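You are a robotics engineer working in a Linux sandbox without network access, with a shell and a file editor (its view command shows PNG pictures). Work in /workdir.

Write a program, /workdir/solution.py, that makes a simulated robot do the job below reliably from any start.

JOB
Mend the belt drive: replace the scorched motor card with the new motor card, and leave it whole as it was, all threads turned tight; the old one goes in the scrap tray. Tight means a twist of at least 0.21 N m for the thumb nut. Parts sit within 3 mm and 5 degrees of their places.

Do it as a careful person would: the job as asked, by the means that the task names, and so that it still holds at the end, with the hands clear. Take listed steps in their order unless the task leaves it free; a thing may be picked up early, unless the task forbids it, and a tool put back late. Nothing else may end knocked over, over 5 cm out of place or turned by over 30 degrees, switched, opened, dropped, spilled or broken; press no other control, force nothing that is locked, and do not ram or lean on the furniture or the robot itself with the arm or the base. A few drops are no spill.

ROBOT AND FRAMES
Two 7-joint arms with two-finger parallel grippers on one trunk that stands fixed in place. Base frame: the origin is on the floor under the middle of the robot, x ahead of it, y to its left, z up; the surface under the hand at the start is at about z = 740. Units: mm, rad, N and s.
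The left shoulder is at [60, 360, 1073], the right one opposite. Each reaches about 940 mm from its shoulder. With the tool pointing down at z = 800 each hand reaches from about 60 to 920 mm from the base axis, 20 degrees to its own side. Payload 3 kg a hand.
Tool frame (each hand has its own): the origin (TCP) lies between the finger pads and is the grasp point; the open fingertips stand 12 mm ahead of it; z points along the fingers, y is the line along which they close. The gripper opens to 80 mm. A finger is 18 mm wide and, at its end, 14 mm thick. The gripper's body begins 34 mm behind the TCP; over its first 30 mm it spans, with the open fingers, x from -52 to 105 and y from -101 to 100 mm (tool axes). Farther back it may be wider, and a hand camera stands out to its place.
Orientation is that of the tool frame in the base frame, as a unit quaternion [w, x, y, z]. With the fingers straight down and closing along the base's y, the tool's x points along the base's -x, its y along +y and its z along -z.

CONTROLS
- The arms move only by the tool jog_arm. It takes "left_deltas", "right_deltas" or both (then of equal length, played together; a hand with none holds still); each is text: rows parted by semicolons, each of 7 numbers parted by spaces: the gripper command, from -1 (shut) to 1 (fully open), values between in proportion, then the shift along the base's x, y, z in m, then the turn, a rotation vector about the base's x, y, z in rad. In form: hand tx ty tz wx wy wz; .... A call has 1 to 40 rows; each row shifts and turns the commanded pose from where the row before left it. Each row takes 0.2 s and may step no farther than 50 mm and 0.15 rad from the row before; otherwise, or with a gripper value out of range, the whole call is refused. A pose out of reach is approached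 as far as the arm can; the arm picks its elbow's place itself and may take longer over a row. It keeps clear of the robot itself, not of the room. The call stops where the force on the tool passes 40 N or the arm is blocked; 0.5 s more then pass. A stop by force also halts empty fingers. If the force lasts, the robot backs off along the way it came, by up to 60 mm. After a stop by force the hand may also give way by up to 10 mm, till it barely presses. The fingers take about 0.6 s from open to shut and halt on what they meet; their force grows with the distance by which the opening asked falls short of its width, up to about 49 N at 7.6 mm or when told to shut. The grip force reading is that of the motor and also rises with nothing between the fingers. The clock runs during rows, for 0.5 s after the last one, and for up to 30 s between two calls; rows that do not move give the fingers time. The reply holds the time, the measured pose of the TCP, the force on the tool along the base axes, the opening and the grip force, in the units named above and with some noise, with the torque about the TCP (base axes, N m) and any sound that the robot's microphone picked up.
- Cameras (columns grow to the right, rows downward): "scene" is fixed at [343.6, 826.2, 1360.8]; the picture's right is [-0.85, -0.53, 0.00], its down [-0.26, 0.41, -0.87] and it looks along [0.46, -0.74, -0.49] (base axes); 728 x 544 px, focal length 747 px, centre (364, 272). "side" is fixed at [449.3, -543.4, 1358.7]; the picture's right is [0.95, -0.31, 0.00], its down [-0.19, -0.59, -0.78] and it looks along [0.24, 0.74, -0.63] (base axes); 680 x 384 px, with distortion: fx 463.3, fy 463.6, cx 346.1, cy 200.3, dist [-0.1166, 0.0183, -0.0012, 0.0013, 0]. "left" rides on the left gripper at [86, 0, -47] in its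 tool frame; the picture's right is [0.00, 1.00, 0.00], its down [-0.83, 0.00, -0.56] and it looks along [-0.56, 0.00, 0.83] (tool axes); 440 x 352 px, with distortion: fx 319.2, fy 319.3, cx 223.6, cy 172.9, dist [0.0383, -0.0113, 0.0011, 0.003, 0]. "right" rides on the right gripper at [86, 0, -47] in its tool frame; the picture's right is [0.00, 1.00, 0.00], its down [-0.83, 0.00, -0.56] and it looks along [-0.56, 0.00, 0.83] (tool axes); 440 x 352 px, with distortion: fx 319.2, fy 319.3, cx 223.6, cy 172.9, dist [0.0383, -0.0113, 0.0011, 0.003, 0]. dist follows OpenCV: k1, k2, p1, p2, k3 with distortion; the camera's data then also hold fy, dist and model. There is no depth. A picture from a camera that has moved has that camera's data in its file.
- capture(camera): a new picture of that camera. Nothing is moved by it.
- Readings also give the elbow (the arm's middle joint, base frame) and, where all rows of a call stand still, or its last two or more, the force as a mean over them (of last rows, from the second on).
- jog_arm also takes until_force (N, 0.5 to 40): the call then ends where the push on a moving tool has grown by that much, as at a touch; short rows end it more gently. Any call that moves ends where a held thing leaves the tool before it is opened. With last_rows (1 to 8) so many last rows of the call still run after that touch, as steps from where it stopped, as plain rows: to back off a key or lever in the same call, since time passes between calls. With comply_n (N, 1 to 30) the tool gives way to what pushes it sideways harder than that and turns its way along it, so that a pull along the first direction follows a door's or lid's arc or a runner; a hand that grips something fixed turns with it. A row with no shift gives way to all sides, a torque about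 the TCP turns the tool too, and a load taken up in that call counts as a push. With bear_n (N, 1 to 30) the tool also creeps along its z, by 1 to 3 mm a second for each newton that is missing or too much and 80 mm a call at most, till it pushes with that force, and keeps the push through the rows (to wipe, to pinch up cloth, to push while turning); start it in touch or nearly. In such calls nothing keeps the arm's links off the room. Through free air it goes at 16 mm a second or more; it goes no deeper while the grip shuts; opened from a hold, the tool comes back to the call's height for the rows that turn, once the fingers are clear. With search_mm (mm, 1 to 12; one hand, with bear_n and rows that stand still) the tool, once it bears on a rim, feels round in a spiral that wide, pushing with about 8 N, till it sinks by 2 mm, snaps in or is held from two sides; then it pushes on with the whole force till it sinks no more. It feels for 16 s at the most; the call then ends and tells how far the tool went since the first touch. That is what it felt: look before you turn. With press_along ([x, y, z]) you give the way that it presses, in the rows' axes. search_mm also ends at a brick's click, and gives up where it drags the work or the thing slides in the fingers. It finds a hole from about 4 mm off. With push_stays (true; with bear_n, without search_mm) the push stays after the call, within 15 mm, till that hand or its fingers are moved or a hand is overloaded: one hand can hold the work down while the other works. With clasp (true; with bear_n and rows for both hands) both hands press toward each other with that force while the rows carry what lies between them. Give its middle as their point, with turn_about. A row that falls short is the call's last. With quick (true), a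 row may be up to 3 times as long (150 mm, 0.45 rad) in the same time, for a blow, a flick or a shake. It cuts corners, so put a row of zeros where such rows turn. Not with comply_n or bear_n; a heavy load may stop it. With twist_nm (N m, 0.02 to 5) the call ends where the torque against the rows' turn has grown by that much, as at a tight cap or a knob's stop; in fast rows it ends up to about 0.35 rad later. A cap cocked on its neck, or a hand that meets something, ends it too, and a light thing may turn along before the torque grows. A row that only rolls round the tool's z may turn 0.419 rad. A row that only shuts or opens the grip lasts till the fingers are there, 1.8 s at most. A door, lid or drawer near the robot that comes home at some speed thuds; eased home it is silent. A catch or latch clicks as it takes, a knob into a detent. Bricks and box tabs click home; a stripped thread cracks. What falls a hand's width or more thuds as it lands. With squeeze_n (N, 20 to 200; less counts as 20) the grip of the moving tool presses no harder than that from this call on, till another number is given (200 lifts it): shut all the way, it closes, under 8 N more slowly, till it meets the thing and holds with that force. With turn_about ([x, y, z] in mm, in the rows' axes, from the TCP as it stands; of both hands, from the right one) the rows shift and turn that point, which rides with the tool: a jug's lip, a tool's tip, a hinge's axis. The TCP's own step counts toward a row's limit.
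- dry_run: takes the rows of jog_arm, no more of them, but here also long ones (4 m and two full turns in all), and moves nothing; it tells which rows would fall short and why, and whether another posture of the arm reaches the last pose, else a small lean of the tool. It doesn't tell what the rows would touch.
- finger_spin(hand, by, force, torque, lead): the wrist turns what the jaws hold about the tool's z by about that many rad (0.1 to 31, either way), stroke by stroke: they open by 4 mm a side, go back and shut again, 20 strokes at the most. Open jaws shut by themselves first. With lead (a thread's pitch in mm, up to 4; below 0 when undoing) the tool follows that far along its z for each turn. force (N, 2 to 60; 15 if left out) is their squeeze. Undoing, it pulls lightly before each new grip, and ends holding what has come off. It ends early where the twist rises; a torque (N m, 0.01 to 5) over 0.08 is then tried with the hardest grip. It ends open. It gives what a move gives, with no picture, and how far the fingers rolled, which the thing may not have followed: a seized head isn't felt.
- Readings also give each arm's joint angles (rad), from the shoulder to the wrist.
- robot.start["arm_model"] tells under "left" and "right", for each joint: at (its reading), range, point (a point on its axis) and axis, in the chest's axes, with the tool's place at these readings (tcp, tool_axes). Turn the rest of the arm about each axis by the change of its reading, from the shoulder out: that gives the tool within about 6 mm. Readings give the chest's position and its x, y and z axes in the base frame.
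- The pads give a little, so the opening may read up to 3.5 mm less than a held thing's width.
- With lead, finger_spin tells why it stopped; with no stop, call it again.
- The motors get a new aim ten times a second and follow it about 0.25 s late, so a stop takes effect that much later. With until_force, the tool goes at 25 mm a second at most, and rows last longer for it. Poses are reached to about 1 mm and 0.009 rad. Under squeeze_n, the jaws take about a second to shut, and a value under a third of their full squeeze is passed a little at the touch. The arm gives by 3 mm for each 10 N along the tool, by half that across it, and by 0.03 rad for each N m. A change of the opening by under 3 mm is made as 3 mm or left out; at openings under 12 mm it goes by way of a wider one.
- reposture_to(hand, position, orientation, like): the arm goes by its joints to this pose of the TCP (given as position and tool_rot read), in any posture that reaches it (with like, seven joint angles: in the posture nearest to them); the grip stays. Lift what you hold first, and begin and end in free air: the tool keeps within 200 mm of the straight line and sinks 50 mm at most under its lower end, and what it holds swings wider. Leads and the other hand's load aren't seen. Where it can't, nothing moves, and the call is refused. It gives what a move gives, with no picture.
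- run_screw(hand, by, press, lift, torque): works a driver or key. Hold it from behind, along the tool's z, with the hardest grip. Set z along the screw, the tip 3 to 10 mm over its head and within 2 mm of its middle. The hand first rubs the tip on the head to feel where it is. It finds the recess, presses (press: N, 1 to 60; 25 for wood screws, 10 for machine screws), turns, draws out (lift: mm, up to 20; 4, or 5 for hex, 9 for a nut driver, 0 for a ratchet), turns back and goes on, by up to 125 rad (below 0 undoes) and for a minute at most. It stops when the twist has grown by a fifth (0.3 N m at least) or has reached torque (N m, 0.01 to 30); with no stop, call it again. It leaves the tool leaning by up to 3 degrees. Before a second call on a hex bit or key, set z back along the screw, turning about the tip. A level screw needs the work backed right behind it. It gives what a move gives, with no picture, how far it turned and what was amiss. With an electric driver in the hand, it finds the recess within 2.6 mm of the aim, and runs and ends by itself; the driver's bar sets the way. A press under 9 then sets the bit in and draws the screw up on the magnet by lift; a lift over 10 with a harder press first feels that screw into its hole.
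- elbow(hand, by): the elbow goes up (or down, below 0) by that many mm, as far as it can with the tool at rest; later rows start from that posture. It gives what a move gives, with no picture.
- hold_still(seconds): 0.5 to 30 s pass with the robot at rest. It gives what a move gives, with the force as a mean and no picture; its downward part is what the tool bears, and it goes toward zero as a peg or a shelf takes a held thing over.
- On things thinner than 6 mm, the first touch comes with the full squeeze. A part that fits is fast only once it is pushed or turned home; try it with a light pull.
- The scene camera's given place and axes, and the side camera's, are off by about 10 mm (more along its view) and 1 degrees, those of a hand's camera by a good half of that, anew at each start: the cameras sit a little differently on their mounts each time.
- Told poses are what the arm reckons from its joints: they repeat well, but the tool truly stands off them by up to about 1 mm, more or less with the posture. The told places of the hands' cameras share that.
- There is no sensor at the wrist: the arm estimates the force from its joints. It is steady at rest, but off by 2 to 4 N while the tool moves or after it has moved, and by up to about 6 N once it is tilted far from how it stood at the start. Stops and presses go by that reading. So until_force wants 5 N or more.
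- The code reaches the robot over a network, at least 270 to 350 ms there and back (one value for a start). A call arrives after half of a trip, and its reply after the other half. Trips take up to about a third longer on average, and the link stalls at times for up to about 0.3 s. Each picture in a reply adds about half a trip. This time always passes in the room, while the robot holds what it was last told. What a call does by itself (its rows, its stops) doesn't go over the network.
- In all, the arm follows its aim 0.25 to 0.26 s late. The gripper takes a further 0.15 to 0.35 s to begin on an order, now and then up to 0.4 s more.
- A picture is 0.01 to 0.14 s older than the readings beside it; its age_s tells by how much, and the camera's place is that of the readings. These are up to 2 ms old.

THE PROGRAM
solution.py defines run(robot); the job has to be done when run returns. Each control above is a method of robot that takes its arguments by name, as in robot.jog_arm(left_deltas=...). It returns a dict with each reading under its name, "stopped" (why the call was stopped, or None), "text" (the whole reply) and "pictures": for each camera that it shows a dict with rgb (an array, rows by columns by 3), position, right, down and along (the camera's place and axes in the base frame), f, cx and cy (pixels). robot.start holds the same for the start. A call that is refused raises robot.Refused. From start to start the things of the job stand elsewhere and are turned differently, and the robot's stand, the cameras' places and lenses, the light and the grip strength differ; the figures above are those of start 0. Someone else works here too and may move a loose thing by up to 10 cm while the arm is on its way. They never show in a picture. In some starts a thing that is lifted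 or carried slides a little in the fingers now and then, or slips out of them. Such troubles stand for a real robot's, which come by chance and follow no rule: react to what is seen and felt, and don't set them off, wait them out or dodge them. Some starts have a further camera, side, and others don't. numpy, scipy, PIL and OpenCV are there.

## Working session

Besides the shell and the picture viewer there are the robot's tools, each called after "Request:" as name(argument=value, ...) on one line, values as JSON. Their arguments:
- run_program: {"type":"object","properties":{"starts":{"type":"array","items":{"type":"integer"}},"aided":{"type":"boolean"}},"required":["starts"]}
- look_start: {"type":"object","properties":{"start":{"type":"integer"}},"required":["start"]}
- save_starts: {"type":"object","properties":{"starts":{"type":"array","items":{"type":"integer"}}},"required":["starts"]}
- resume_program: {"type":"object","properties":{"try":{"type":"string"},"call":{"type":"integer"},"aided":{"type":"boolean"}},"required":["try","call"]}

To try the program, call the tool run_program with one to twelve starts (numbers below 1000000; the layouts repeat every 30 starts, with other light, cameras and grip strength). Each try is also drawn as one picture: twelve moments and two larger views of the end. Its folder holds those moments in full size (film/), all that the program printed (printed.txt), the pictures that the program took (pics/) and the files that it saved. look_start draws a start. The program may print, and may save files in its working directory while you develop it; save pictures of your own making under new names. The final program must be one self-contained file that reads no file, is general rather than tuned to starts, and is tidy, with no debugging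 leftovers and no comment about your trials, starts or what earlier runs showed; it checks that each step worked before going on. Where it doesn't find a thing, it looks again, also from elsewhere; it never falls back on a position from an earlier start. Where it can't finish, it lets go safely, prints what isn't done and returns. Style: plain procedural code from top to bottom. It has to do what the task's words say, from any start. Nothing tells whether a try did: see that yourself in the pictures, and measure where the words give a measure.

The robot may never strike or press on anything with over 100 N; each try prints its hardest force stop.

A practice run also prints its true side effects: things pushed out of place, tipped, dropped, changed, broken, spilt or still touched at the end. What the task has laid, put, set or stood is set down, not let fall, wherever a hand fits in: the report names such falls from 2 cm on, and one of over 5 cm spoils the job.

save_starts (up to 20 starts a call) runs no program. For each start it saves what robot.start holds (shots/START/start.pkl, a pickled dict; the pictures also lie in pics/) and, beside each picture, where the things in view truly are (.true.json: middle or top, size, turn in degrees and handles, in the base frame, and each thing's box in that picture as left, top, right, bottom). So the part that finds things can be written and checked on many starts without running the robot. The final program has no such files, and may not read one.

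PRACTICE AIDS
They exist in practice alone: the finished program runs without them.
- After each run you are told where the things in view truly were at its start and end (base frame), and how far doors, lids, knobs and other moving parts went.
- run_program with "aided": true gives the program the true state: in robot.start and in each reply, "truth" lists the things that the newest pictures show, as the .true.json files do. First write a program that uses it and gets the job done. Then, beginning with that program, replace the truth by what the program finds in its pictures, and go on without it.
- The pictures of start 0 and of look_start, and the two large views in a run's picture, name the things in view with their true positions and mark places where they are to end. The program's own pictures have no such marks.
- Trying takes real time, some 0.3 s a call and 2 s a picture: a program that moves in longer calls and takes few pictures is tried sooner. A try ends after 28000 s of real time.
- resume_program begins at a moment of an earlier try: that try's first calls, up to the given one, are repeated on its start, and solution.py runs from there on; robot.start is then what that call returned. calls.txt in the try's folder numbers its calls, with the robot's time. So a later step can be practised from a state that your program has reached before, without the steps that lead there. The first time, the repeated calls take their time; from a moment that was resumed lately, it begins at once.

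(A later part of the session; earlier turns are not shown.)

```bash
cd /workdir; cat src/e_plan.py src/f_handle.py
```

```text
# ---------------------------------------------------------------- a map of the bench, and plans made on it

CELL = 4.0
GRID = np.stack(np.meshgrid(np.arange(380, 1200, CELL), np.arange(-660, 900, CELL), TABLE, indexing='ij'), -1)[:, :, 0]
bare, strange = np.zeros((2, *GRID.shape[:2]), bool)


def cells(points):
    at = np.round((points[..., :2] - GRID[0, 0, :2]) / CELL).astype(int)
    return np.clip(at[..., 0], 0, bare.shape[0] - 1), np.clip(at[..., 1], 0, bare.shape[1] - 1)


def grown(image, margin):
    size = 2 * int(round(margin / CELL)) + 1
    return cv2.dilate(image.astype(np.float32), cv2.getStructuringElement(cv2.MORPH_ELLIPSE, (size, size)))


def chart(view, things):
    """Notes where the picture shows the bare bench, and where it shows something other than these things."""
    seen = apply(inv(camera(view)), GRID)
    uv = pixels(view, seen)
    ok = open_to_view(view, uv, 3) & (seen[..., 2] > 50)
    known = np.any([render(view, t['shape'], inv(camera(view)) @ t['pose']) < 255 for t in things], 0)
    known = cv2.dilate(known.astype(np.uint8), np.ones((21, 21), np.uint8)) > 0
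    column, row = np.round(uv[ok]).astype(int).T
    green = view['colours'][row, column] == GREEN
    bare[ok] |= green
    strange[ok] |= ~green & ~known[row, column]
    for t in things:
        bare[grown(footprint(t['shape']['solids'], t['pose']), 16) > 0] = True


def footprint(solids, T):
    mask = np.zeros(bare.shape, np.uint8)
    rows, columns = cells(apply(T, np.concatenate([s['corners'] for s in solids])))
    return cv2.fillConvexPoly(mask, cv2.convexHull(np.c_[columns, rows].astype(np.int32)), 1) > 0


def relief(placed):
    """Heights over the bench with these (solids, pose) on it. What is not known is taken to rise steeply."""
    behind_edge = GRID[..., 0] > GRID[bare][:, 0].min() + 40
    heights = np.minimum(np.cumsum(strange & ~bare & behind_edge, 0) * 3 * CELL, 270) * (strange & ~bare)
    for solids, T in placed:
        for s in solids:
            heights = np.maximum(heights, footprint([s], T) * (apply(T, s['corners'])[:, 2].max() - TABLE))
    return heights


def lattice(solids, spacing=14.0):
    """Points that fill the solids' boxes."""
    boxes = [(s['corners'].min(0), s['corners'].max(0)) for s in solids]
    axes = [[np.linspace(a, b, int((b - a) / spacing) + 2) for a, b in zip(*ends)] for ends in boxes]
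    return np.concatenate([np.stack(np.meshgrid(*a), -1).reshape(-1, 3) for a in axes])


def fingers(opening):
    return box(0, 0, 18, opening + 28, -12, 12, DARK)


HAND_POINTS = lattice(HAND)


def hand_clear(T, heights):
    points = apply(T, HAND_POINTS)
    return (points[:, 2] - TABLE > heights[cells(points)] + 5).all()


def hand_fits(hand, T, heights, spare=4.0):
    return spare_reach(hand, T) > spare and hand_clear(T, heights)


def standing(*things):
    return [(t['shape']['solids'], t['pose']) for t in things]


def grips(thing):
    return [thing['grip'], frame(yaw=180) @ thing['grip']]


def between(A, B, t):
    return frame(*(1 - t) * A[:3, 3] + t * B[:3, 3], yaw_of(A) + t * wrap(yaw_of(B) - yaw_of(A)))


def plan_carry(start, end, others):
    """Stations along which the drive passes, just above the bench, without meeting anything."""
    blocked = (grown(relief(others), 8) > 0) & ~(grown(footprint(BASE, start) | footprint(BASE, end), 4) > 0)
    outline = lattice([box(0, 0, 180, 122, 0, 0, LIGHT)], 8)
    (x0, y0), (x1, y1) = start[:2, 3], end[:2, 3]
    ways = [[]] + [[frame(x + back, y, TABLE, yaw_of(T))] for back in (0, -40)
                   for x, y in ((x1, y0), (x0, y1), ((x0 + x1) / 2, (y0 + y1) / 2)) for T in (start, end)]
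    for way in ways:
        stations = [start] + way + [end]
        poses = [between(A, B, t) for A, B in zip(stations, stations[1:]) for t in np.linspace(0, 1, 15)]
        if not any(blocked[cells(apply(T, outline))].any() for T in poses):
            return stations[1:]
    return None


def plan_laying(hand, grasp, heights):
    """The tool frame at which the held card leans with its foot on the tray's floor, and how far it slants."""
    choices = product((0, 8, 16, 24), (25, 32, 18), (0, 12, -12), (0, 15, -15), (0, 180), (0, 180), (1, -1))
    for slant, lean, skew, along, side, flip, sign in choices:
        if (skew and along) or (sign < 0 and not slant):
            continue
        lift = 4 + 68.5 * np.sin(np.radians(slant))
        foot = tray['pose'] @ frame(yaw=side + skew) @ frame(along, 33, lift, roll=lean)
        T = foot @ frame(yaw=flip, pitch=sign * slant) @ inv(grasp)
        if hand_fits(hand, T, heights) and hand_clear(T @ frame(z=-30), heights):
            return T, slant
    return None, 90


def plan_scrapping(W):
    """The hand and grip that take the old card from the drive at W to the tray, with the laying and its slant."""
    heights = grown(relief([(CLOSED, W)] + standing(holder)), 16)
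    plans = [(hand, grip, *plan_laying(hand, inv(grip), heights)) for hand, grip in zip(SIDE, grips(old_card))
             if spare_reach(hand, W @ old_card['seat'] @ grip) > 15]
    return min(plans, key=lambda plan: plan[3])


def pinch_on_tab():
    """A grip on the ends of the new card's tab, in the holder's frame, leaning only as far as the reach asks."""
    pinches = []
    for back, skew, lean in product((2, 5, 8), (0, 7, -7), range(20, 56, 5)):
        corner = 12 * np.cos(np.radians(lean)) + 9 * np.sin(np.radians(lean))
        pinches.append(fingers_down(0, -back, HOLDER_Z + 60.5 + corner, 90 + skew, -lean))
    return max(pinches, key=lambda pinch: min(spare_reach('left', holder['pose'] @ pinch), 7))


def card_within_reach(H, heights, spare):
    return any(hand_fits('left', H @ frame(z=HOLDER_Z) @ grip, heights, spare) for grip in grips(new_card))


def plan_fetch(heights):
    """Where the holder has to stand for the new card to be taken from above."""
    H, pinch = holder['pose'], pinch_on_tab()
    if card_within_reach(H, heights, 8):
        return H
    outline = lattice(HOLDER[:1], 8)
    toward = wrap(bearing('left', H[:3, 3]) - yaw_of(H) - 90)
    headings = sorted((-15, -8, 0, 8, 15), key=lambda a: abs(a - toward))
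    for distance, heading in product(range(30, 190, 10), headings):
        T = H @ frame(yaw=heading) @ frame(y=-distance) @ frame(yaw=-heading)
        if (card_within_reach(T, heights, 18) and not heights[cells(apply(T, outline))].any()
                and hand_clear(T @ pinch, heights) and hand_clear(H @ pinch, heights)):
            return T
    return None


def plan_push(home, heights):
    """Tool frames between which the open fingertips push the empty holder as near to home as the arm reaches."""
    H, pushes = holder['pose'], []
    leans = [(90, -lean) for lean in (0, 12, 22)] + [(-90, lean) for lean in (12, 22, 32)]
    for skew, (yaw, pitch) in product((0, 8, -8), leans):
        sine, cosine = abs(np.sin(np.radians(pitch))), np.cos(np.radians(pitch))
        pusher = frame(yaw=skew) @ fingers_down(0, -24 - 12 * sine - 9 * cosine, 2.5 + 12 * cosine + 9 * sine, yaw, pitch)
        start = H @ frame(y=-16) @ pusher
        for share in np.arange(1, 0.15, -0.05):
            end = between(H, home, share) @ pusher
            if hand_fits('left', start, heights) and hand_fits('left', end, heights):
                pushes.append((share, start, end))
                break
    return max(pushes, key=lambda push: push[0], default=(0, None, None))[1:]


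def fill_bench(W, fetched, laying, margin, spread):
    """For each part a hand, a grip that also suits its seat in the drive at W, and a place on the bare bench."""
    placed, plans = [(CLOSED, W), (holder['shape']['solids'], fetched)] + standing(tray), []
    shadow = [dict(corners=apply(laying, s['corners']) * [1, 1, 0] + [0, 0, TABLE + 1]) for s in HAND]
    elbow_room = [([cylinder(0, 0, 120, 0, 1, OTHER)], fetched), (shadow, np.eye(4))]
    ground = grown(~bare, 12) == 0
    places = GRID[::3, ::3][ground[::3, ::3]]
    places = places[np.argsort(places[:, 0] + spread * np.abs(places[:, 1] - W[1, 3]))]
    for thing in PARKING_ORDER:
        heights = relief(placed + elbow_room if thing is cover else placed)
        free, heights = ground & (grown(heights, margin) == 0), grown(heights, 14)
        options = ((hand, grip, T) for hand in thing['hands'] for grip in grips(thing)
                   if spare_reach(hand, W @ thing['seat'] @ grip) > 10
                   for T in free_poses(floor_space(thing, grip), places, free)
                   if hand_fits(hand, T @ grip, heights, 25))
        plans.append(next(options, None))
        if plans[-1] is None:
            return None
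        _, grip, T = plans[-1]
        placed.append((thing['shape']['solids'] + floor_space(thing, grip), T))
    return plans


def plan_parking(W, fetched, laying, margins):
    """Fills the bench from the drive outward, or else from its ends inward, with the widest margin that fits."""
    tries = (fill_bench(W, fetched, laying, margin, spread) for margin in margins for spread in (0.3, -0.3))
    return next(filter(None, tries), None)


def floor_space(thing, grip):
    """What the thing and the open fingers round it cover, as a low slab."""
    corners = np.r_[thing['shape']['corners'], apply(grip, fingers(thing['opening'])['corners'])]
    low, high = corners.min(0)[:2], corners.max(0)[:2]
    return [box(*(low + high) / 2, *(high - low), 0, 1, OTHER)]


def free_poses(solids, places, free):
    outline, yaws = lattice(solids, 10), (-90, 0, -45, -135, 180, 45)
    places = places[free[cells(places)]]
    fits = [free[cells(places[:, None] + apply(frame(yaw=yaw), outline))].all(1) for yaw in yaws]
    return (frame(*places[i], yaws[k]) for i, k in np.argwhere(np.transpose(fits)))


def plan_work_spot():
    """A place for the drive within easy reach that leaves room for all the rest of the job."""
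    ground = (grown(~bare, 12) == 0) & (grown(relief(standing(holder, tray)), 20) == 0)
    outline = lattice(BASE, 8)
    spots = []
    for y, yaw in product(range(-80, 300, 20), (-90, -70, -110)):
        row = (frame(x, y, TABLE, yaw) for x in range(560, 780, 8))
        spots += islice((W for W in row if ground[cells(apply(W, outline))].all()), 0, 9, 4)
    spots = [W for W in spots if all(spare_reach('left', W @ t['seat'] @ t['grip']) > 15 for t in nuts + [new_card])]
    spots.sort(key=lambda W: W[0, 3] + 0.3 * abs(W[1, 3] - 40) + 2 * abs(yaw_of(W) + 90))
    best, least_slant = None, 90
    for margin in (16, 10):
        for W in spots:
            fetched = plan_fetch(grown(relief([(CLOSED, W)] + standing(tray)), margin))
            if fetched is None or plan_carry(drive['pose'], W, standing(holder, tray)) is None:
                continue
            laying, slant = plan_scrapping(W)[2:]
            if slant < least_slant and plan_parking(W, fetched, laying, [margin]):
                best, least_slant = W, slant
            if least_slant <= 8:
                break
        if best is not None:
            return best
    raise Setback('there is no room on the bench to work on the drive')


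# ---------------------------------------------------------------- finding things

SURE = 0.45
SURVEY = [('right', fingers_down(470, -200, 1150)), ('left', fingers_down(470, 520, 1150)),
          ('left', fingers_down(680, 330, 1130, 0, 15)), ('left', fingers_down(470, 150, 1150))]
SECOND_SURVEY = [('left', fingers_down(620, 0, 1150, 0, 10)), ('left', fingers_down(640, 560, 1130, -20, 10)),
                 ('right', fingers_down(640, -120, 1130, 20, 10)), ('right', fingers_down(560, -420, 1130, 0, 5))]


def middle_of(thing):
    corners = thing['shape']['corners']
    return apply(whereabouts(thing), (corners.min(0) + corners.max(0)) / 2)


def recognise(view, thing):
    """Looks for the thing close to where it is believed to be, and notes its exact pose."""
    T, quality = search(view, thing['shape'], [thing['pose']], 10)
    if quality > SURE:
        thing['pose'] = T
    return quality > SURE


def seek(views, thing):
    """Looks for the thing anywhere in the pictures. Labels are taken to face the robot."""
    size = np.ptp(thing['shape']['corners'], axis=0)
    heading = -90 if thing['pose'] is None else yaw_of(thing['pose'])
    twins = [whereabouts(t) for t in THINGS if t is not thing and t['name'] == thing['name']]
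    best, best_quality = None, SURE - 0.05
    for view in views:
        patches = blobs(view, thing['colours'], TABLE + size[2] / 2, 0.2 * size[0] * size[1], 3 * size @ size)
        places = [(point, 40) for point in patches[:5]] + ([] if thing['pose'] is None else [(thing['pose'][:3, 3], 110)])
        for point, radius in places:
            guesses = [frame(*point[:2], TABLE, heading + a) for a in range(0, thing['period'], 15)]
            T, quality = search(view, thing['shape'], guesses, radius)
            if quality > best_quality and all(np.linalg.norm((T - S)[:2, 3]) > 15 for S in twins):
                best, best_quality = T, quality
    if best is not None:
        thing['pose'] = frame(*best[:3, 3], heading + wrap(yaw_of(best) - heading, thing['period']))
    return best is not None


def find(hand, thing):
    """Looks for a thing that is not where it should be: first round there, then all over the bench."""
    nearby = [] if thing['pose'] is None else [(hand, viewpoint(hand, middle_of(thing), 340, a)) for a in (0, 60, -60)]
    for eye, T in nearby + SECOND_SURVEY + SURVEY:
        if seek([view_from(eye, T)], thing):
            return
    raise Setback(f"the {thing['name']} is not to be seen")


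def inspect(hand, thing, station):
    """Measures the thing from the tool frame that station() gives, following it if it has moved."""
    for _ in range(4):
        before = thing['pose']
        view = view_from(hand, station())
        if not recognise(view, thing):
            find(hand, thing)
        elif gap(before, thing['pose'])[0] < 14:
            return view
    raise Setback(f"the {thing['name']} cannot be made out")


def look_over(hand, thing, distance=270):
    return inspect(hand, thing, lambda: viewpoint(hand, middle_of(thing), distance))


def calibrate_camera(hand):
    """Finds the camera's true seat on the hand from three views of the closed drive."""
    for turns in ((0, 70, -70), (-35, 35, -100)):
        views, poses = [], []
        for turn in turns:
            view = view_from(hand, viewpoint(hand, middle_of(drive), 240, turn * SIDE[hand]))
            T, quality = fit_free([view], drive['shape'], search(view, drive['shape'], [drive['pose']], 30)[0])
            if quality > 0.7:
                views, poses = views + [view], poses + [T]
        if len(views) == 3:
            T, quality = calibrate(views, drive['shape'], poses)
            if quality > 0.8:
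                drive['pose'], calibrated[hand] = at_height(T, TABLE), True
                return
        mount_error[hand] = np.eye(4)
        find(hand, drive)
    raise Setback(f'the {hand} camera could not be calibrated')


# ---------------------------------------------------------------- picking and placing

OFFSETS = [(0, 0), (0, 0)] + [r * np.array([np.cos(a), np.sin(a)]) for r in (1.2, 2.4)
                              for a in np.radians([0, 180, 90, 270, 45, 225, 135, 315])]


def hover(hand, T):
    return at_height(T, max(T[2, 3] + 90, clear_height(hand, T) if T[2, 3] > TABLE + 60 else 0))


def reach_for(hand, thing, grip):
    """Brings the open fingers round the thing."""
    view = inspect(hand, thing['on'] or thing, lambda: hover(hand, whereabouts(thing) @ grip))
    T = whereabouts(thing)
    if thing['on']:
        closer, quality = fit_resting([view], thing['shape'], T, (2, 1.5, 1))
        T = closer if quality > 0.6 and gap(T, closer)[0] < 3 else T
    goal = frame(*T[:3, 3], yaw_of(whereabouts(thing))) @ grip
    go(hand, moved(goal, z=60), opening=thing['opening'])
    settle(hand, moved(goal, z=22))
    if not sink(hand, goal[2, 3], 3):
        raise Setback(f"the fingers did not get round the {thing['name']}")
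    return T


def grasp(hand, thing, grip, T):
    """Shuts the fingers on the thing that stands at T."""
    width = set_jaws(hand, 0, squeeze_n=thing['squeeze'])
    if abs(width - thing['width']) > 3:
        set_jaws(hand, thing['opening'])
        raise Setback(f"the fingers missed the {thing['name']}")
    x, _, z = (inv(pose_of(hand)) @ T - inv(grip))[:3, 3]
    slide = np.array([x, 0, z, 0, 0, 0])
    held[hand] = dict(thing=thing, grip=grip, slide=slide, grasp=nudge(slide) @ inv(grip))


def measure_grasp(hand):
    """Sees how the load lies in the fingers."""
    hold, view = held[hand], photograph(hand, mask_load=False)
    thing, slide = hold['thing'], hold['slide']

    def place(view, x):
        return inv(MOUNT @ mount_error[hand]) @ nudge(x) @ inv(hold['grip'])

    if thing['shape']['solids'] is CARD:
        match = match_card_ends(view, place(view, np.zeros(6)))
        if match:
            slide = solve([view], [match], place, slide, np.array([1, 0.01, 10, 0.01, 1, 0.01]))
    else:
        doubt, best = (4, 0.8, 4, 0.5, 1 if thing['name'] == 'thumb nut' else 4, 1), SURE - 0.05
        down = np.r_[-pose_of(hand)[2, :3], 0, 0, 0]
        for sunk, reaches in [(0, (2, 1.5, 1))] + [(sunk, (5, 4, 3, 2, 1)) for sunk in (0, 6, 12)]:
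            x, quality = fit([view], thing['shape'], place, doubt, reaches, hold['slide'] + sunk * down)
            if quality > best + 0.05:
                slide, best = x, quality
    hold.update(slide=slide, grasp=nudge(slide) @ inv(hold['grip']))


def pick(hand, thing, grip):
    """Lifts the thing clear. If it slides in the fingers meanwhile, it is put back for a better grip."""
    T, carrier = reach_for(hand, thing, grip), thing['on']
    grasp(hand, thing, grip, T)
    if feel(hand, thing['entry'] if carrier else 10, 22):
        let_go(hand)
        raise Setback(f"the {thing['name']} does not come away")
    rest_on(thing, None)
    go(hand, at_height(pose_of(hand), clear_height(hand, pose_of(hand))), pace=20)
    measure_grasp(hand)
    if held[hand]['slide'][2] > 6:
        put(hand, T, carrier)
        raise Setback(f"the {thing['name']} slid in the fingers")


def lower(hand, target, carrier=None):
    """Lowers the load onto the target, feeling round for its way in where it is caught too high."""
    hold = held[hand]
    entry = hold['thing']['entry'] if carrier is drive else 25 if carrier else 15
    rests = hold['thing']['rests'] if carrier is drive else 0
    goal = target @ inv(hold['grasp'])
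    travel(hand, at_height(goal, clear_height(hand, goal)))
    for offset in OFFSETS if carrier else OFFSETS[:2]:
        measure_grasp(hand)
        goal = target @ frame(*offset) @ inv(hold['grasp'])
        settle(hand, moved(goal, z=entry), 0.45 if carrier else 3)
        if sink(hand, goal[2, 3] + rests - 2, 4.5):
            return
        go(hand, moved(goal, z=entry), pace=10)
    raise Setback(f"the {hold['thing']['name']} does not go down into its place")


def put(hand, target, carrier=None):
    thing = held[hand]['thing']
    lower(hand, target, carrier)
    rest_on(thing, carrier)
    let_go(hand)


def let_go(hand):
    """Opens the fingers where they are and lifts them clear."""
    hold, held[hand] = held[hand], None
    T = pose_of(hand) @ hold['grasp']
    hold['thing']['pose'] = frame(T[0, 3], T[1, 3], TABLE, yaw_of(T))
    set_jaws(hand, hold['thing']['opening'], squeeze_n=200)
    go(hand, moved(pose_of(hand), z=40), pace=15)


def draw_back():
    """After a setback, lifts both hands straight up until they are clear."""
    for hand in SIDE:
        here = pose_of(hand)
        if held[hand] and held[hand]['thing'] is drive:
            set_drive_down(hand)
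        elif here[2, 3] < clear_height(hand, here) - 5:
            feel(hand, clear_height(hand, here) - here[2, 3], 25)


def persist(step, *arguments):
    """Runs a step, and again after each setback."""
    for attempts_left in range(4, -1, -1):
        try:
            return step(*arguments)
        except (Setback, link['robot'].Refused) as trouble:
            if not attempts_left:
                raise
            print(f'Trying again: {trouble}.')
            with suppress(Setback):
                draw_back()
```

```bash
cd /workdir; cat src/g_job.py; cat dev/wrap.py; cat dev/off.py; cat dev/build.sh dev/lg.sh
```

```text
# ---------------------------------------------------------------- the steps of the job

STROKE = 298.0
WRIST_MIDDLE = -45.0
THREAD_PITCH = 1.0


def survey():
    views = [view_from(hand, T) for hand, T in SURVEY]
    for thing in (drive, holder, tray):
        if not seek(views, thing):
            find('left', thing)
    hand = 'left' if spare_reach('left', drive['pose'] @ drive['grip']) > 5 else 'right'
    calibrate_camera(hand)
    for thing in (holder, tray):
        seek(views, thing)
    for view in views:
        chart(view, (drive, holder, tray))


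def set_drive_down(hand):
    feel(hand, -32, 22, pace=2)
    let_go(hand)


def carry_drive(end):
    """Carries the closed drive by its handle, just above the bench."""
    def spare(choice):
        return min(spare_reach(choice[0], T @ choice[1]) for T in (drive['pose'], end))

    if gap(drive['pose'], end)[0] < 15 and gap(drive['pose'], end)[1] < 5:
        return
    hand, grip = max(product(SIDE, grips(drive)), key=lambda choice: min(spare(choice), 10))
    if not calibrated[hand]:
        calibrate_camera(hand)
    start = reach_for(hand, drive, grip)
    drive.setdefault('home', start)
    stations = plan_carry(start, end, standing(holder, tray))
    if stations is None:
        raise Setback('there is no free way for the drive')
    grasp(hand, drive, grip, start)
    rest_height = pose_of(hand)[2, 3]
    for _ in range(4):
        if pose_of(hand)[2, 3] < rest_height + 5:
            go(hand, at_height(pose_of(hand), rest_height + 11), pace=3, slack=20)
    for T in stations:
        go(hand, at_height(T @ grip, rest_height + 8), pace=10, slack=15)
    set_drive_down(hand)
    look_over(hand, drive, 240)
    if gap(drive['pose'], end)[0] > 15:
        raise Setback('the drive is not where it was to stand')


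def fetch_holder():
    """Draws the holder nearer by the new card's tab until the card can be taken from above."""
    look_over('left', holder)
    for _ in range(8):
        start, pinch = holder['pose'], pinch_on_tab()
        target = plan_fetch(grown(relief(standing(*on_bench(holder))), 10))
        if target is start:
            return
        if target is None:
            break
        longest = 110 if pinch[1, 3] > -3 else 35  # a pinch at the tab's edge lets the holder rock
        target, goal = between(start, target, min(1, longest / gap(start, target)[0])), start @ pinch
        travel('left', moved(goal, z=30), 54)
        settle('left', moved(goal, z=20))
        feel('left', goal[2, 3] - pose_of('left')[2, 3])
        if 28 < set_jaws('left', 0, squeeze_n=200) < 35:
            go('left', target @ pinch, pace=6)
            holder['pose'] = target
        set_jaws('left', 54)
        go('left', moved(pose_of('left'), z=30), pace=10)
        look_over('left', holder)
        holder['drawn'] = holder.get('drawn', 0) + (holder['pose'] - start)[:2, 3]
    raise Setback('the new card is out of reach')


def return_holder():
    """Pushes the empty holder back by as much as it was drawn."""
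    if 'drawn' not in holder:
        return
    look_over('left', holder)
    home = holder.setdefault('home', moved(holder['pose'], *-holder['drawn']))
    for _ in range(3):
        start, end = plan_push(home, grown(relief(standing(drive, tray)), 10))
        if start is None or gap(holder['pose'], home)[0] < 20:
            break
        travel('left', moved(start, z=25), 80)
        if feel('left', start[2, 3] - pose_of('left')[2, 3]):
            go('left', moved(pose_of('left'), z=2))
        send('left', route('left', [at_height(end, pose_of('left')[2, 3])], 5), until_force=15)
        holder['pose'] = moved(holder['pose'], *(pose_of('left') - start)[:2, 3]) @ frame(y=-16)
        go('left', moved(pose_of('left'), *(start - end)[:2, 3] * 0.1, 30), pace=10)
        look_over('left', holder)
    if gap(holder['pose'], home)[0] > 45:
        raise Setback('the card holder is not back in its place')


def on_bench(but=None):
    return [t for t in THINGS if t['on'] is None and t is not but and t is not old_card]


def allot_parking():
    laying = plan_scrapping(drive['pose'])[2]
    plans = laying is not None and plan_parking(drive['pose'], holder['pose'], laying, (32, 16, 10, 6))
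    if not plans:
        raise Setback('there is no room on the bench for the parts')
    for thing, plan in zip(PARKING_ORDER, plans):
        thing['parking'] = plan


def wind_back(hand, nut, to_angle):
    """Opens the fingers round the nut and rolls the wrist to that angle."""
    here = pose_of(hand)
    steps = [(nut['opening'], here)] + roll_steps(here, nut['opening'], to_angle - wrist_angle(hand))
    if send(hand, steps):
        raise Setback('the fingers caught on the nut')


def stroke(hand, nut, angle, squeeze, **options):
    """Shuts the fingers on the nut and turns it, following the thread."""
    here = pose_of(hand)
    steps = [(0, here)] + roll_steps(here, 0, angle, THREAD_PITCH * angle / 360, options.pop('most', 23))
    stopped = send(hand, steps, squeeze_n=squeeze, **options)
    if abs(reading(hand, 'width') - nut['width']) > 3:
        raise Setback('the fingers lost the nut')
    return stopped


def undo_nut(hand, nut, grip):
    """Turns the nut until a light pull takes it off its stud."""
    T = reach_for(hand, nut, grip)
    for count in range(1, 14):
        wind_back(hand, nut, WRIST_MIDDLE - STROKE / 2)
        stroke(hand, nut, STROKE, 200)
        if count >= 8:
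            before = pose_of(hand)
            if not feel(hand, 12, 8):
                held[hand] = dict(thing=nut, grip=grip, slide=np.zeros(6), grasp=inv(grip))
                return rest_on(nut, None)
            go(hand, before)
    raise Setback('the thumb nut does not come off')


def tighten_nut(hand, nut):
    """Runs the nut down in a grip too light to harm the thread, then turns it against the twist."""
    for count in range(1, 14):
        wind_back(hand, nut, WRIST_MIDDLE + STROKE / 2)
        if count <= 8:
            stroke(hand, nut, -STROKE, 20)
        elif stroke(hand, nut, -60, 200, most=3, twist_nm=0.3):
            stroke(hand, nut, -6, 200, most=2)
            return
    raise Setback('the thumb nut does not come tight')


def park(thing):
    """Takes the part off the drive, or from wherever it has got to, and sets it on its place on the bench."""
    hand, grip, spot = thing['parking']
    if held[hand] is None:
        (undo_nut if thing['on'] is drive and thing['name'] == 'thumb nut' else pick)(hand, thing, grip)
    put(hand, spot)


def check_seated(hand, thing, grip):
    view = inspect(hand, drive, lambda: hover(hand, whereabouts(thing) @ grip))
    T, quality = fit_free([view], thing['shape'], whereabouts(thing), (3, 3, 3, 2, 2, 2), (3, 2, 1.5, 1))
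    return quality > SURE and gap(T, whereabouts(thing))[0] < 3


def fetch(hand, thing, grip):
    """Measures the part's seat with an empty hand, then picks the part up. Returns the seat."""
    inspect(hand, drive, lambda: hover(hand, drive['pose'] @ thing['seat'] @ grip))
    pick(hand, thing, grip)
    return drive['pose'] @ thing['seat']


def refit(thing):
    hand, grip, _ = thing['parking']
    if held[hand]:
        park(thing)
    if thing['on'] is None:
        put(hand, fetch(hand, thing, grip), drive)
    check_seated(hand, thing, grip)


def refit_nut(nut):
    hand, grip, _ = nut['parking']
    if held[hand]:
        park(nut)
    if nut['on'] is None:
        lower(hand, fetch(hand, nut, grip), drive)
        go(hand, moved(pose_of(hand), z=-1.5))
        stroke(hand, nut, WRIST_MIDDLE - STROKE / 2 - wrist_angle(hand), 200)
        held[hand] = None
        rest_on(nut, drive)
    else:
        reach_for(hand, nut, grip)
    tighten_nut(hand, nut)
    set_jaws(hand, nut['opening'])
    go(hand, moved(pose_of(hand), z=40), pace=15)
    check_seated(hand, nut, grip)


def scrap_old_card():
    """Pulls the old card, leans it into the tray and lets it sink onto the floor on the opening fingers."""
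    hand, grip = plan_scrapping(drive['pose'])[:2]
    if held[hand] is None:
        pick(hand, old_card, grip)
    look_over(hand, tray, 320)
    measure_grasp(hand)
    T = plan_laying(hand, held[hand]['grasp'], grown(relief(standing(*on_bench(tray))), 10))[0]
    if T is None:
        raise Setback('the scrap tray is out of reach')
    travel(hand, moved(T, z=30))
    feel(hand, T[2, 3] - 2 - pose_of(hand)[2, 3])
    if pose_of(hand)[2, 3] > T[2, 3] + 8:
        raise Setback('the scorched card does not reach the floor of the tray')
    held[hand], here = None, pose_of(hand)
    send(hand, [(opening, here) for opening in range(16, 81, 8)])
    go(hand, here @ frame(z=-30), pace=5)
    look_over(hand, tray)


def fit_new_card():
    """Lowers the new card onto its connector and presses it home with the shut fingertips."""
    if held['left']:
        put('left', holder['pose'] @ frame(z=HOLDER_Z), holder)
    if new_card['on'] is not drive:
        source = whereabouts(new_card)
        grip = max(grips(new_card), key=lambda g: min(spare_reach('left', T @ g)
                                                      for T in (source, drive['pose'] @ new_card['seat'])))
        put('left', fetch('left', new_card, grip), drive)
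    home = whereabouts(new_card) @ fingers_down(z=84.4)
    travel('left', moved(home, z=20), 0)
    for force in (22, 28):
        feel('left', home[2, 3] - 16 - pose_of('left')[2, 3], force, pace=2)
        if 'snap' in link['reading']['text'] or pose_of('left')[2, 3] < home[2, 3] + 1:
            go('left', moved(home, z=40), pace=15)
            check_seated('left', new_card, new_card['grip'])
            return
        go('left', moved(home, z=10), pace=15)
    raise Setback('the new card does not go home')


def set_up():
    carry_drive(plan_work_spot())
    for hand in SIDE:
        if not calibrated[hand]:
            calibrate_camera(hand)


def run(robot):
    link.update(robot=robot, reading=robot.start)
    steps = [('find the drive, the new card and the tray', survey),
             ('bring the drive within reach', set_up),
             ('bring the new card within reach', fetch_holder),
             ('find room for the parts', allot_parking)]
    steps += [(f"take off the {t['name']}", park, t) for t in CASING]
    steps += [('put the scorched card in the tray', scrap_old_card), ('fit the new card', fit_new_card)]
    steps += [(f"refit the {t['name']}", refit_nut if t['name'] == 'thumb nut' else refit, t) for t in CASING[::-1]]
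    steps += [('put the card holder back', return_holder), ('put the drive back', lambda: carry_drive(drive['home']))]
    try:
        while steps:
            persist(*steps[0][1:])
            steps.pop(0)
    except (Setback, robot.Refused) as trouble:
        print(f'Giving up: {trouble}. Not done: ' + '; '.join(step[0] for step in steps) + '.')
    for hand in SIDE:
        travel(hand, idle_pose(hand))


# ---- development wrapper (not part of the final program)
import pickle as _pk, time as _time, sys as _sys, traceback as _tb
np.set_printoptions(precision=2, suppress=True, linewidth=220)
_L = dict(n=0, t0=_time.time(), file=None, truth=[], calls=0, goal={}, t=0)
def _log(*a):
    if _L['file'] is None: _L['file'] = open('log.txt', 'w')
    print(*a, file=_L['file'], flush=True)
def _show(T):
    if T is None: return 'None'
    e = Rotation.from_matrix(T[:3, :3]).as_euler('ZYX', degrees=True)
    return '(%.1f %.1f %.1f|%.1f %.1f %.1f)' % (*T[:3, 3], *e)
def _who(k=2):
    f = _sys._getframe(k); out = []
    while f and len(out) < 5:
        if not f.f_code.co_name.startswith(('_', '<')) and f.f_code.co_name not in ('send', 'run', 'call', 'photograph', 'persist', 'view_from') and f.f_globals is globals(): out.append(f.f_code.co_name)
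        f = f.f_back
    return '<'.join(out[:3])
def _state():
    return dict(things=[dict({k: v for k, v in t.items() if k in ('pose', 'home', 'parking', 'name', 'drawn', 'tight')}, on=t['on'] and t['on']['name']) for t in THINGS],
                mount=dict(mount_error), calibrated=dict(calibrated), jaws=dict(jaws),
                held={h: v and dict(v, thing=[t is v['thing'] for t in THINGS].index(True)) for h, v in held.items()})
class _Robot:
    def __init__(s, r): s.r = r; s.start = r.start; s.Refused = r.Refused
    def __getattr__(s, name):
        def call(**kw):
            try: r = getattr(s.r, name)(**kw)
            except s.Refused as e: _log('REFUSED', name, e, _who()); raise
            _L['calls'] += 1
            if name == 'capture':
                _L['n'] += 1; h = kw['camera']
                _pk.dump(dict(pic=r['pictures'][h], hand=h, truth=r.get('truth'), who=_who(), opening=link['reading'].get(h + '_width'), state=_state()), open('p%03d.pkl' % _L['n'], 'wb'))
                _L['truth'] = r.get('truth') or []
                _log('#%d PIC %d %s' % (_L['calls'], _L['n'], h), _who())
            elif 'time_s' in r:
                h = kw.get('hand') or ('left' if 'left_deltas' in kw else 'right')
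                ex = [l[:150].replace('the force on the tool changed by as much as was asked', 'FORCE').replace("; the commanded pose now lies on the row's line", '') for l in r['text'].split('\n') if not l.startswith(('left_', 'right_', 'time_s', 'chest', 'stops so')) and 'joints allow' not in l]
                link['reading'] = r; _L['t'] = r['time_s']
                P = pose_of(h); lean, yaw = attitude(h, P); G = _L['goal'].get(h, P)
                _log('#%d %.0f/%.0f %s %s' % (_L['calls'], r['time_s'], _time.time() - _L['t0'], h[0], _who()), r[h + '_position'], 'y%.0f l%.0f' % (yaw, np.linalg.norm(lean)),
                     'e %.1f %.1f %.1f|%.1f %.1f %.1f' % (*(P - G)[:3, 3], *turn_between(G, P)), 'F %.0f %.0f %.0f' % tuple(r[h + '_ft_force']), 'Tz', r[h + '_torque'][2], 'w', r[h + '_width'], r[h + '_finger_force'],
                     'j%.0f %.0f %.0f %.0f' % tuple(np.degrees(r[h + '_joint angles'])[[0, 1, 2, 6]]), ex or '')
            return r
        return call
def _truth(*names):
    for t in _L['truth']:
        if not names or any(n in t['name'] for n in names): _log('     TRUE', t['name'], t.get('centre', t.get('top')), t.get('yaw'), t.get('tilt'), t.get('foot_top_z'))
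def _spy(name, after=None, before=None):
    f = globals()[name]
    def _g(*a, **k):
        if before: before(*a, **k)
        r = f(*a, **k)
        if after: after(r, *a, **k)
        return r
    _g.__name__ = name
    globals()[name] = _g
_TN = {'drive': 'chassis', 'card holder': 'holder', 'scrap tray': 'scrap', 'scorched card': 'scorched', 'new card': 'motor card', 'air filter': 'filter', 'fan plate': 'plate', 'card comb': 'comb', 'thumb nut': 'nut', 'cover': 'cover'}
def _setgoal(hand, steps, **k): _L['goal'][hand] = steps[-1][1]
_spy('send', before=_setgoal)
def _fit_after(r, *a, **k): _L['fit'] = r; _L.setdefault('fits', []).append(r)
_spy('fit', _fit_after)
def _like_after(r, *a, **k): _L['like'] = r
_spy('likeness', _like_after)
def _rec(r, view, thing):
    _log('   recognise', thing['name'], r, _show(thing['pose']), 'edge %.2f like %.2f share %.2f' % (_L['fit'][1], *_L['like'])); _truth(_TN[thing['name']])
_spy('recognise', _rec)
_spy('seek', lambda r, v, t: _log('   seek', t['name'], r, _show(t['pose'])))
def _mg(r, hand):
    _log('   grasp', held[hand]['thing']['name'], held[hand]['slide'], ['%.2f' % f[1] for f in _L['fits'][-4:]], _show(pose_of(hand) @ held[hand]['grasp'])); _truth(_TN[held[hand]['thing']['name']])
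_spy('measure_grasp', _mg)
_spy('grasp', lambda r, h, t, g, T: _log('   took', t['name'], _show(T), held[h]['slide']))
_spy('calibrate', lambda r, v, *a: _log('   calibrate', _show(mount_error[v[0]['hand']]), _show(r[0]), '%.2f' % r[1]))
def _cs(r, h, t, g): _log('   seated', t['name'], r, _L['fit'][0], '%.2f' % _L['fit'][1]); _truth(_TN[t['name']])
_spy('check_seated', _cs)
_spy('plan_work_spot', lambda r: _log('   work spot', _show(r)))
def _step(step, *a):
    _L['step'] = _L.get('step', -1) + 1
    _log('==== STEP %d %s %s t=%.0f call=%d' % (_L['step'], step.__name__, a[0]['name'] if a and isinstance(a[0], dict) else '', _L['t'], _L['calls']))
    _pk.dump(dict(_state(), bare=bare, strange=strange, call=_L['calls']), open('state%02d.pkl' % _L['step'], 'wb'))
_spy('persist', before=_step)
_print = print
def print(*a, **k):
    _print(*a, **k)
    if 'file' not in k: _log('!!!!', *a)
_run = run
def run(robot):
    try: _run(_Robot(robot))
    except Exception: _log(_tb.format_exc()); raise
    finally: _print('sim %.0f real %.0f calls %d pics %d' % (_L['t'], _time.time() - _L['t0'], _L['calls'], _L['n']))
def _apply_state(S):
    byname = {t['name']: t for t in THINGS}
    for t, d in zip(THINGS, S['things']):
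        t.update({k: v for k, v in d.items() if k != 'on'}); t['on'] = d['on'] and byname[d['on']]
    rest_on(cover, cover['on']); mount_error.update(S['mount']); calibrated.update(S['calibrated']); jaws.update(S['jaws'])
    for h, v in S['held'].items(): held[h] = v and dict(v, thing=THINGS[v['thing']])
    if 'bare' in S: bare[:], strange[:] = S['bare'], S['strange']
def _restore(robot, path):
    link.update(robot=robot, reading=robot.start); S = _pk.load(open('/workdir/runs/' + path, 'rb')); _apply_state(S); _L['calls'] = S.get('call', 0)
exec(open('/workdir/dev/s4.py').read())
_w=open('/workdir/dev/wrap.py').read(); exec(_w[_w.index('def _apply_state'):_w.index('def _restore')])
def st(run,k): _apply_state(pickle.load(open(f'/workdir/runs/{run}/state{k:02d}.pkl','rb')))
def pv(run,n,mask=True):
    p=pickle.load(open(f'/workdir/runs/{run}/p{n:03d}.pkl','rb')); _apply_state(p['state'])
    v=make_view(p['hand'],p['pic'],p['opening'],held[p['hand']] if mask else None); v['p']=p['pic']; v['rec']=p; return v
cd /workdir; cat src/[a-g]_*.py dev/wrap.py "$@" > solution.py; python -c "exec(open('solution.py').read())"
# usage: lg.sh run from to  (call numbers)
awk -v a=$2 -v b=$3 '/^#[0-9]+ /{n=substr($1,2)+0} n>=a && n<=b' /workdir/runs/$1/log.txt | sed -e 's/stopped in row/SIR/; s/ (left hand)//; s/ (right hand)//; s/, as far along as.*//; s/; the commanded.*//' -e 's/^\(#[0-9]*\) [0-9]*\/[0-9]*/\1/' -e 's/<[a-z_]*<[a-z_]* \[/ [/' -e 's/ j-\?[0-9]* -\?[0-9]* -\?[0-9]* / j/' | cut -c1-${4:-190}
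```

```bash
cd /workdir; cat dev/s4.py | head -40; cat dev/mock.py | head -60; ls runs | tail -15; cat dev/e10.py
```

```text
exec(open('/workdir/dev/s3.py').read())
def poly(im,solids,T,col):
    for s in solids:
        p=apply(T,s['corners']); q=(p[:,:2]-GRID[0,0,:2])/CELL*2
        cv2.polylines(im,[cv2.convexHull(np.round(q[:,::-1]).astype('i4'))],True,col,1)
def plan_all(s):
    t0=time.time()
    try: W=plan_work_spot()
    except Setback as e: print(s,e); W=None
    h=relief(standing(holder,tray)); im=np.stack([h*.9,bare*90+h*0,h*.9],-1).astype('u1'); im=cv2.resize(im,None,fx=2,fy=2,interpolation=cv2.INTER_NEAREST)
    poly(im,BASE,drive['pose'],(100,100,255))
    if W is not None:
        t1=time.time()-t0
        F=plan_fetch(grown(relief([(CLOSED,W)]+standing(tray)),12)); pinch=None if F is holder["pose"] else pinch_on_tab()
        lh,_,L,slant=plan_scrapping(W)
        sp32=plan_parking(W,F,L,[32]); sp=sp32 or plan_parking(W,F,L,[16,10])
        print(s,'W',W[:2,3],round(yaw_of(W)),'via',len(plan_carry(drive['pose'],W,standing(holder,tray)))-1,'drag %.0f'%gap(F,holder['pose'])[0],None if pinch is None else '%.0f'%np.linalg.norm(attitude('left',pinch)[0]),'slant',slant,lh,bool(sp32),''.join(p[0][0] for p in sp or []),'%.1fs'%t1)
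        poly(im,BASE,W,(255,255,255)); poly(im,HOLDER[:1],F,(0,255,255)); poly(im,HAND[:2],L,(255,128,0))
        if pinch is not None: poly(im,HAND[:2],F@pinch,(0,128,255))
        for t,(hh,g,T) in zip(PARKING_ORDER,sp or []): poly(im,t['shape']['solids'][:1],T,(255,255,0) if hh=='left' else (255,0,0))
    im=np.ascontiguousarray(im[::-1,::-1][60:350,40:740]); cv2.putText(im,str(s),(5,20),0,.7,(255,255,255),2)
    return im
if sys.argv[0].endswith('s4.py'):
  ims=[]
  for s in (31,32,33,34,35,37,38,41,42,51,52,59):
    run=f'013_start{s}'; bare[:]=0; strange[:]=0
    V=[lp(run,n) for n in (1,2,3,4)]
    drive['pose']=seek(V,Mc,[STEEL],840,9000)[0]; holder['pose']=seek(V,Mh,[BLUE],780,1500)[0]; tray['pose']=seek(V,Mt,[RED],752,6000)[0]
    for v in V: chart(v,[drive,holder,tray])
    ims.append(plan_all(s))
  save(ims,3)
# kinematic mock: catches Python errors in the flow
import sys,glob,pickle,os
src=''.join(open(f).read() for f in sorted(glob.glob('/workdir/src/[a-g]_*.py'))); exec(compile(src,'src','exec'))
_w=open('/workdir/dev/wrap.py').read(); exec(_w[_w.index('def _apply_state'):_w.index('def _restore')])
run_name=sys.argv[1] if len(sys.argv)>1 else '014_start0'
PIC=pickle.load(open(f'/workdir/runs/{run_name}/p001.pkl','rb'))['pic']
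class R:
    class Refused(Exception): pass
    def __init__(s):
        s.T={h:idle_pose(h) for h in SIDE}; s.w={h:80 for h in SIDE}; s.j={h:0.0 for h in SIDE}; s.t=0; s.n=0; s.start=s.read(None)
    def read(s,stopped):
        r=dict(stopped=stopped,text='snap',time_s=s.t)
        for h,T in s.T.items():
            x,y,z,w=Rotation.from_matrix(T[:3,:3]).as_quat()
            r.update({h+'_position':list(T[:3,3]),h+'_tool_rot':[w,x,y,z],h+'_width':s.w[h],h+'_joint angles':[0]*6+[np.radians(s.j[h])],h+'_ft_force':[0,0,0],h+'_torque':[0,0,0],h+'_finger_force':30})
        return r
    def jog_arm(s,**k):
        h='left' if 'left_deltas' in k else 'right'; rows=[list(map(float,r.split())) for r in k[h+'_deltas'].split(';')]; assert len(rows)<=40
        s.n+=1; s.t+=0.9
        for g,*d in rows:
            d=np.array(d); assert np.linalg.norm(d[:3])<=.0501 and abs(g)<=1,(d,g)
            roll=abs(d[3:]@s.T[h][:3,2])/max(np.linalg.norm(d[3:]),1e-9)>.999
            assert np.linalg.norm(d[3:])<=(.419 if roll else .1501),d
            s.T[h]=moved(turned(s.T[h],np.degrees(d[3:])),*d[:3]*1000); s.j[h]+=np.degrees(d[5]); s.t+=.2
            if spare_reach(h,s.T[h])<0 and not roll: print('   out of reach',h,s.T[h][:3,3].round(),round(spare_reach(h,s.T[h])),sys._getframe(3).f_code.co_name)
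            w=(g+1)*40
            if w<1 and s.w[h]>(held[h]['thing']['width'] if held[h] else -1)+.01:
                f=sys._getframe(); w=0
                while f:
                    if f.f_code.co_name in('grasp','stroke'): w=(f.f_locals.get('thing') or f.f_locals.get('nut'))['width']; break
                    if f.f_code.co_name=='fetch_holder': w=31.5; break
                    f=f.f_back
                s.w[h]=max(w,0) if s.w[h]>w+5 or w else s.w[h]
            elif w>=1: s.w[h]=w
        return s.read('twist' if 'twist_nm' in k else None)
    def capture(s,camera):
        C=s.T[camera]@MOUNT; s.t+=.5
        return dict(pictures={camera:dict(PIC,right=C[:3,0],down=C[:3,1],along=C[:3,2],position=C[:3,3])})
    def hold_still(s,seconds): s.t+=seconds+.4; return s.read(None)
def survey():
    _apply_state(pickle.load(open(f'/workdir/runs/{run_name}/state01.pkl','rb'))); calibrated.update(left=True,right=True)
def search(view,shape,guesses,radius,keep=3): return guesses[0],0.9
_fit=fit
def fit(views,shape,place,sigma,reaches=(1,),x=None):
    _fit(views,shape,place,sigma,reaches[-1:],x); return (np.zeros(len(sigma)) if x is None else x),0.9
_lk=likeness
def likeness(view,shape,T): _lk(view,shape,T); return 0.8,1.0
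_p=persist
def persist(step,*a):
    r=link['robot']; print('%5.0f %4d'%(r.t,r.n),step.__name__,a[0]['name'] if a and isinstance(a[0],dict) else ''); return _p(step,*a)
if len(sys.argv)>2: exec(open(sys.argv[2]).read())
r=R(); run(r); print('end',r.t,r.n)
016_start37
016_start41
016_start52
016_start59
017_start0
017_start32
017_start34
017_start35
017_start37
017_start41
017_start52
017_start59
018_start0
019_start0
020_start0

def _drop(hand, thing, grip, T):
    persist(pick, hand, thing, grip)
    with suppress(Setback): travel(hand, at_height(T, 940))
    with suppress(Setback): go(hand, T, pace=20, slack=60)
    held[hand] = None; set_jaws(hand, 60, squeeze_n=200)
    link['robot'].hold_still(seconds=1.0)
    with suppress(Setback): go(hand, at_height(pose_of(hand), 960), slack=60)
    for turn in (0, 80):
        with suppress(Setback): view_from(hand, viewpoint(hand, [*T[:2, 3], 750], 300, turn * SIDE[hand]))
    _truth(_TN[thing['name']])
    thing['pose'] = frame(*T[:2, 3], TABLE)

def _run(robot):
    _restore(robot, '017_start0/state11.pkl')
    _drop('right', combs[1], combs[1]['parking'][1], frame(790, -400, 845, -90, 0, 62) @ fingers_down(pitch=22))
    _drop('right', nuts[0], fingers_down(z=17, yaw=180, pitch=35), fingers_down(760, -310, 820, 3, -52))
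    persist(pick, 'left', nuts[1], nuts[1]['parking'][1]); put('left', frame(600, -110, TABLE, 180))
    nuts[1]['pose'] = frame(600, -110, TABLE, 0)
    _drop('right', nuts[1], fingers_down(z=17, yaw=180, pitch=36), fingers_down(840, -240, 865, 8, -78))
    for k in range(6):
        r = link['robot'].hold_still(seconds=0.5)
    for k in range(4):
        r = link['robot'].hold_still(seconds=2)
```

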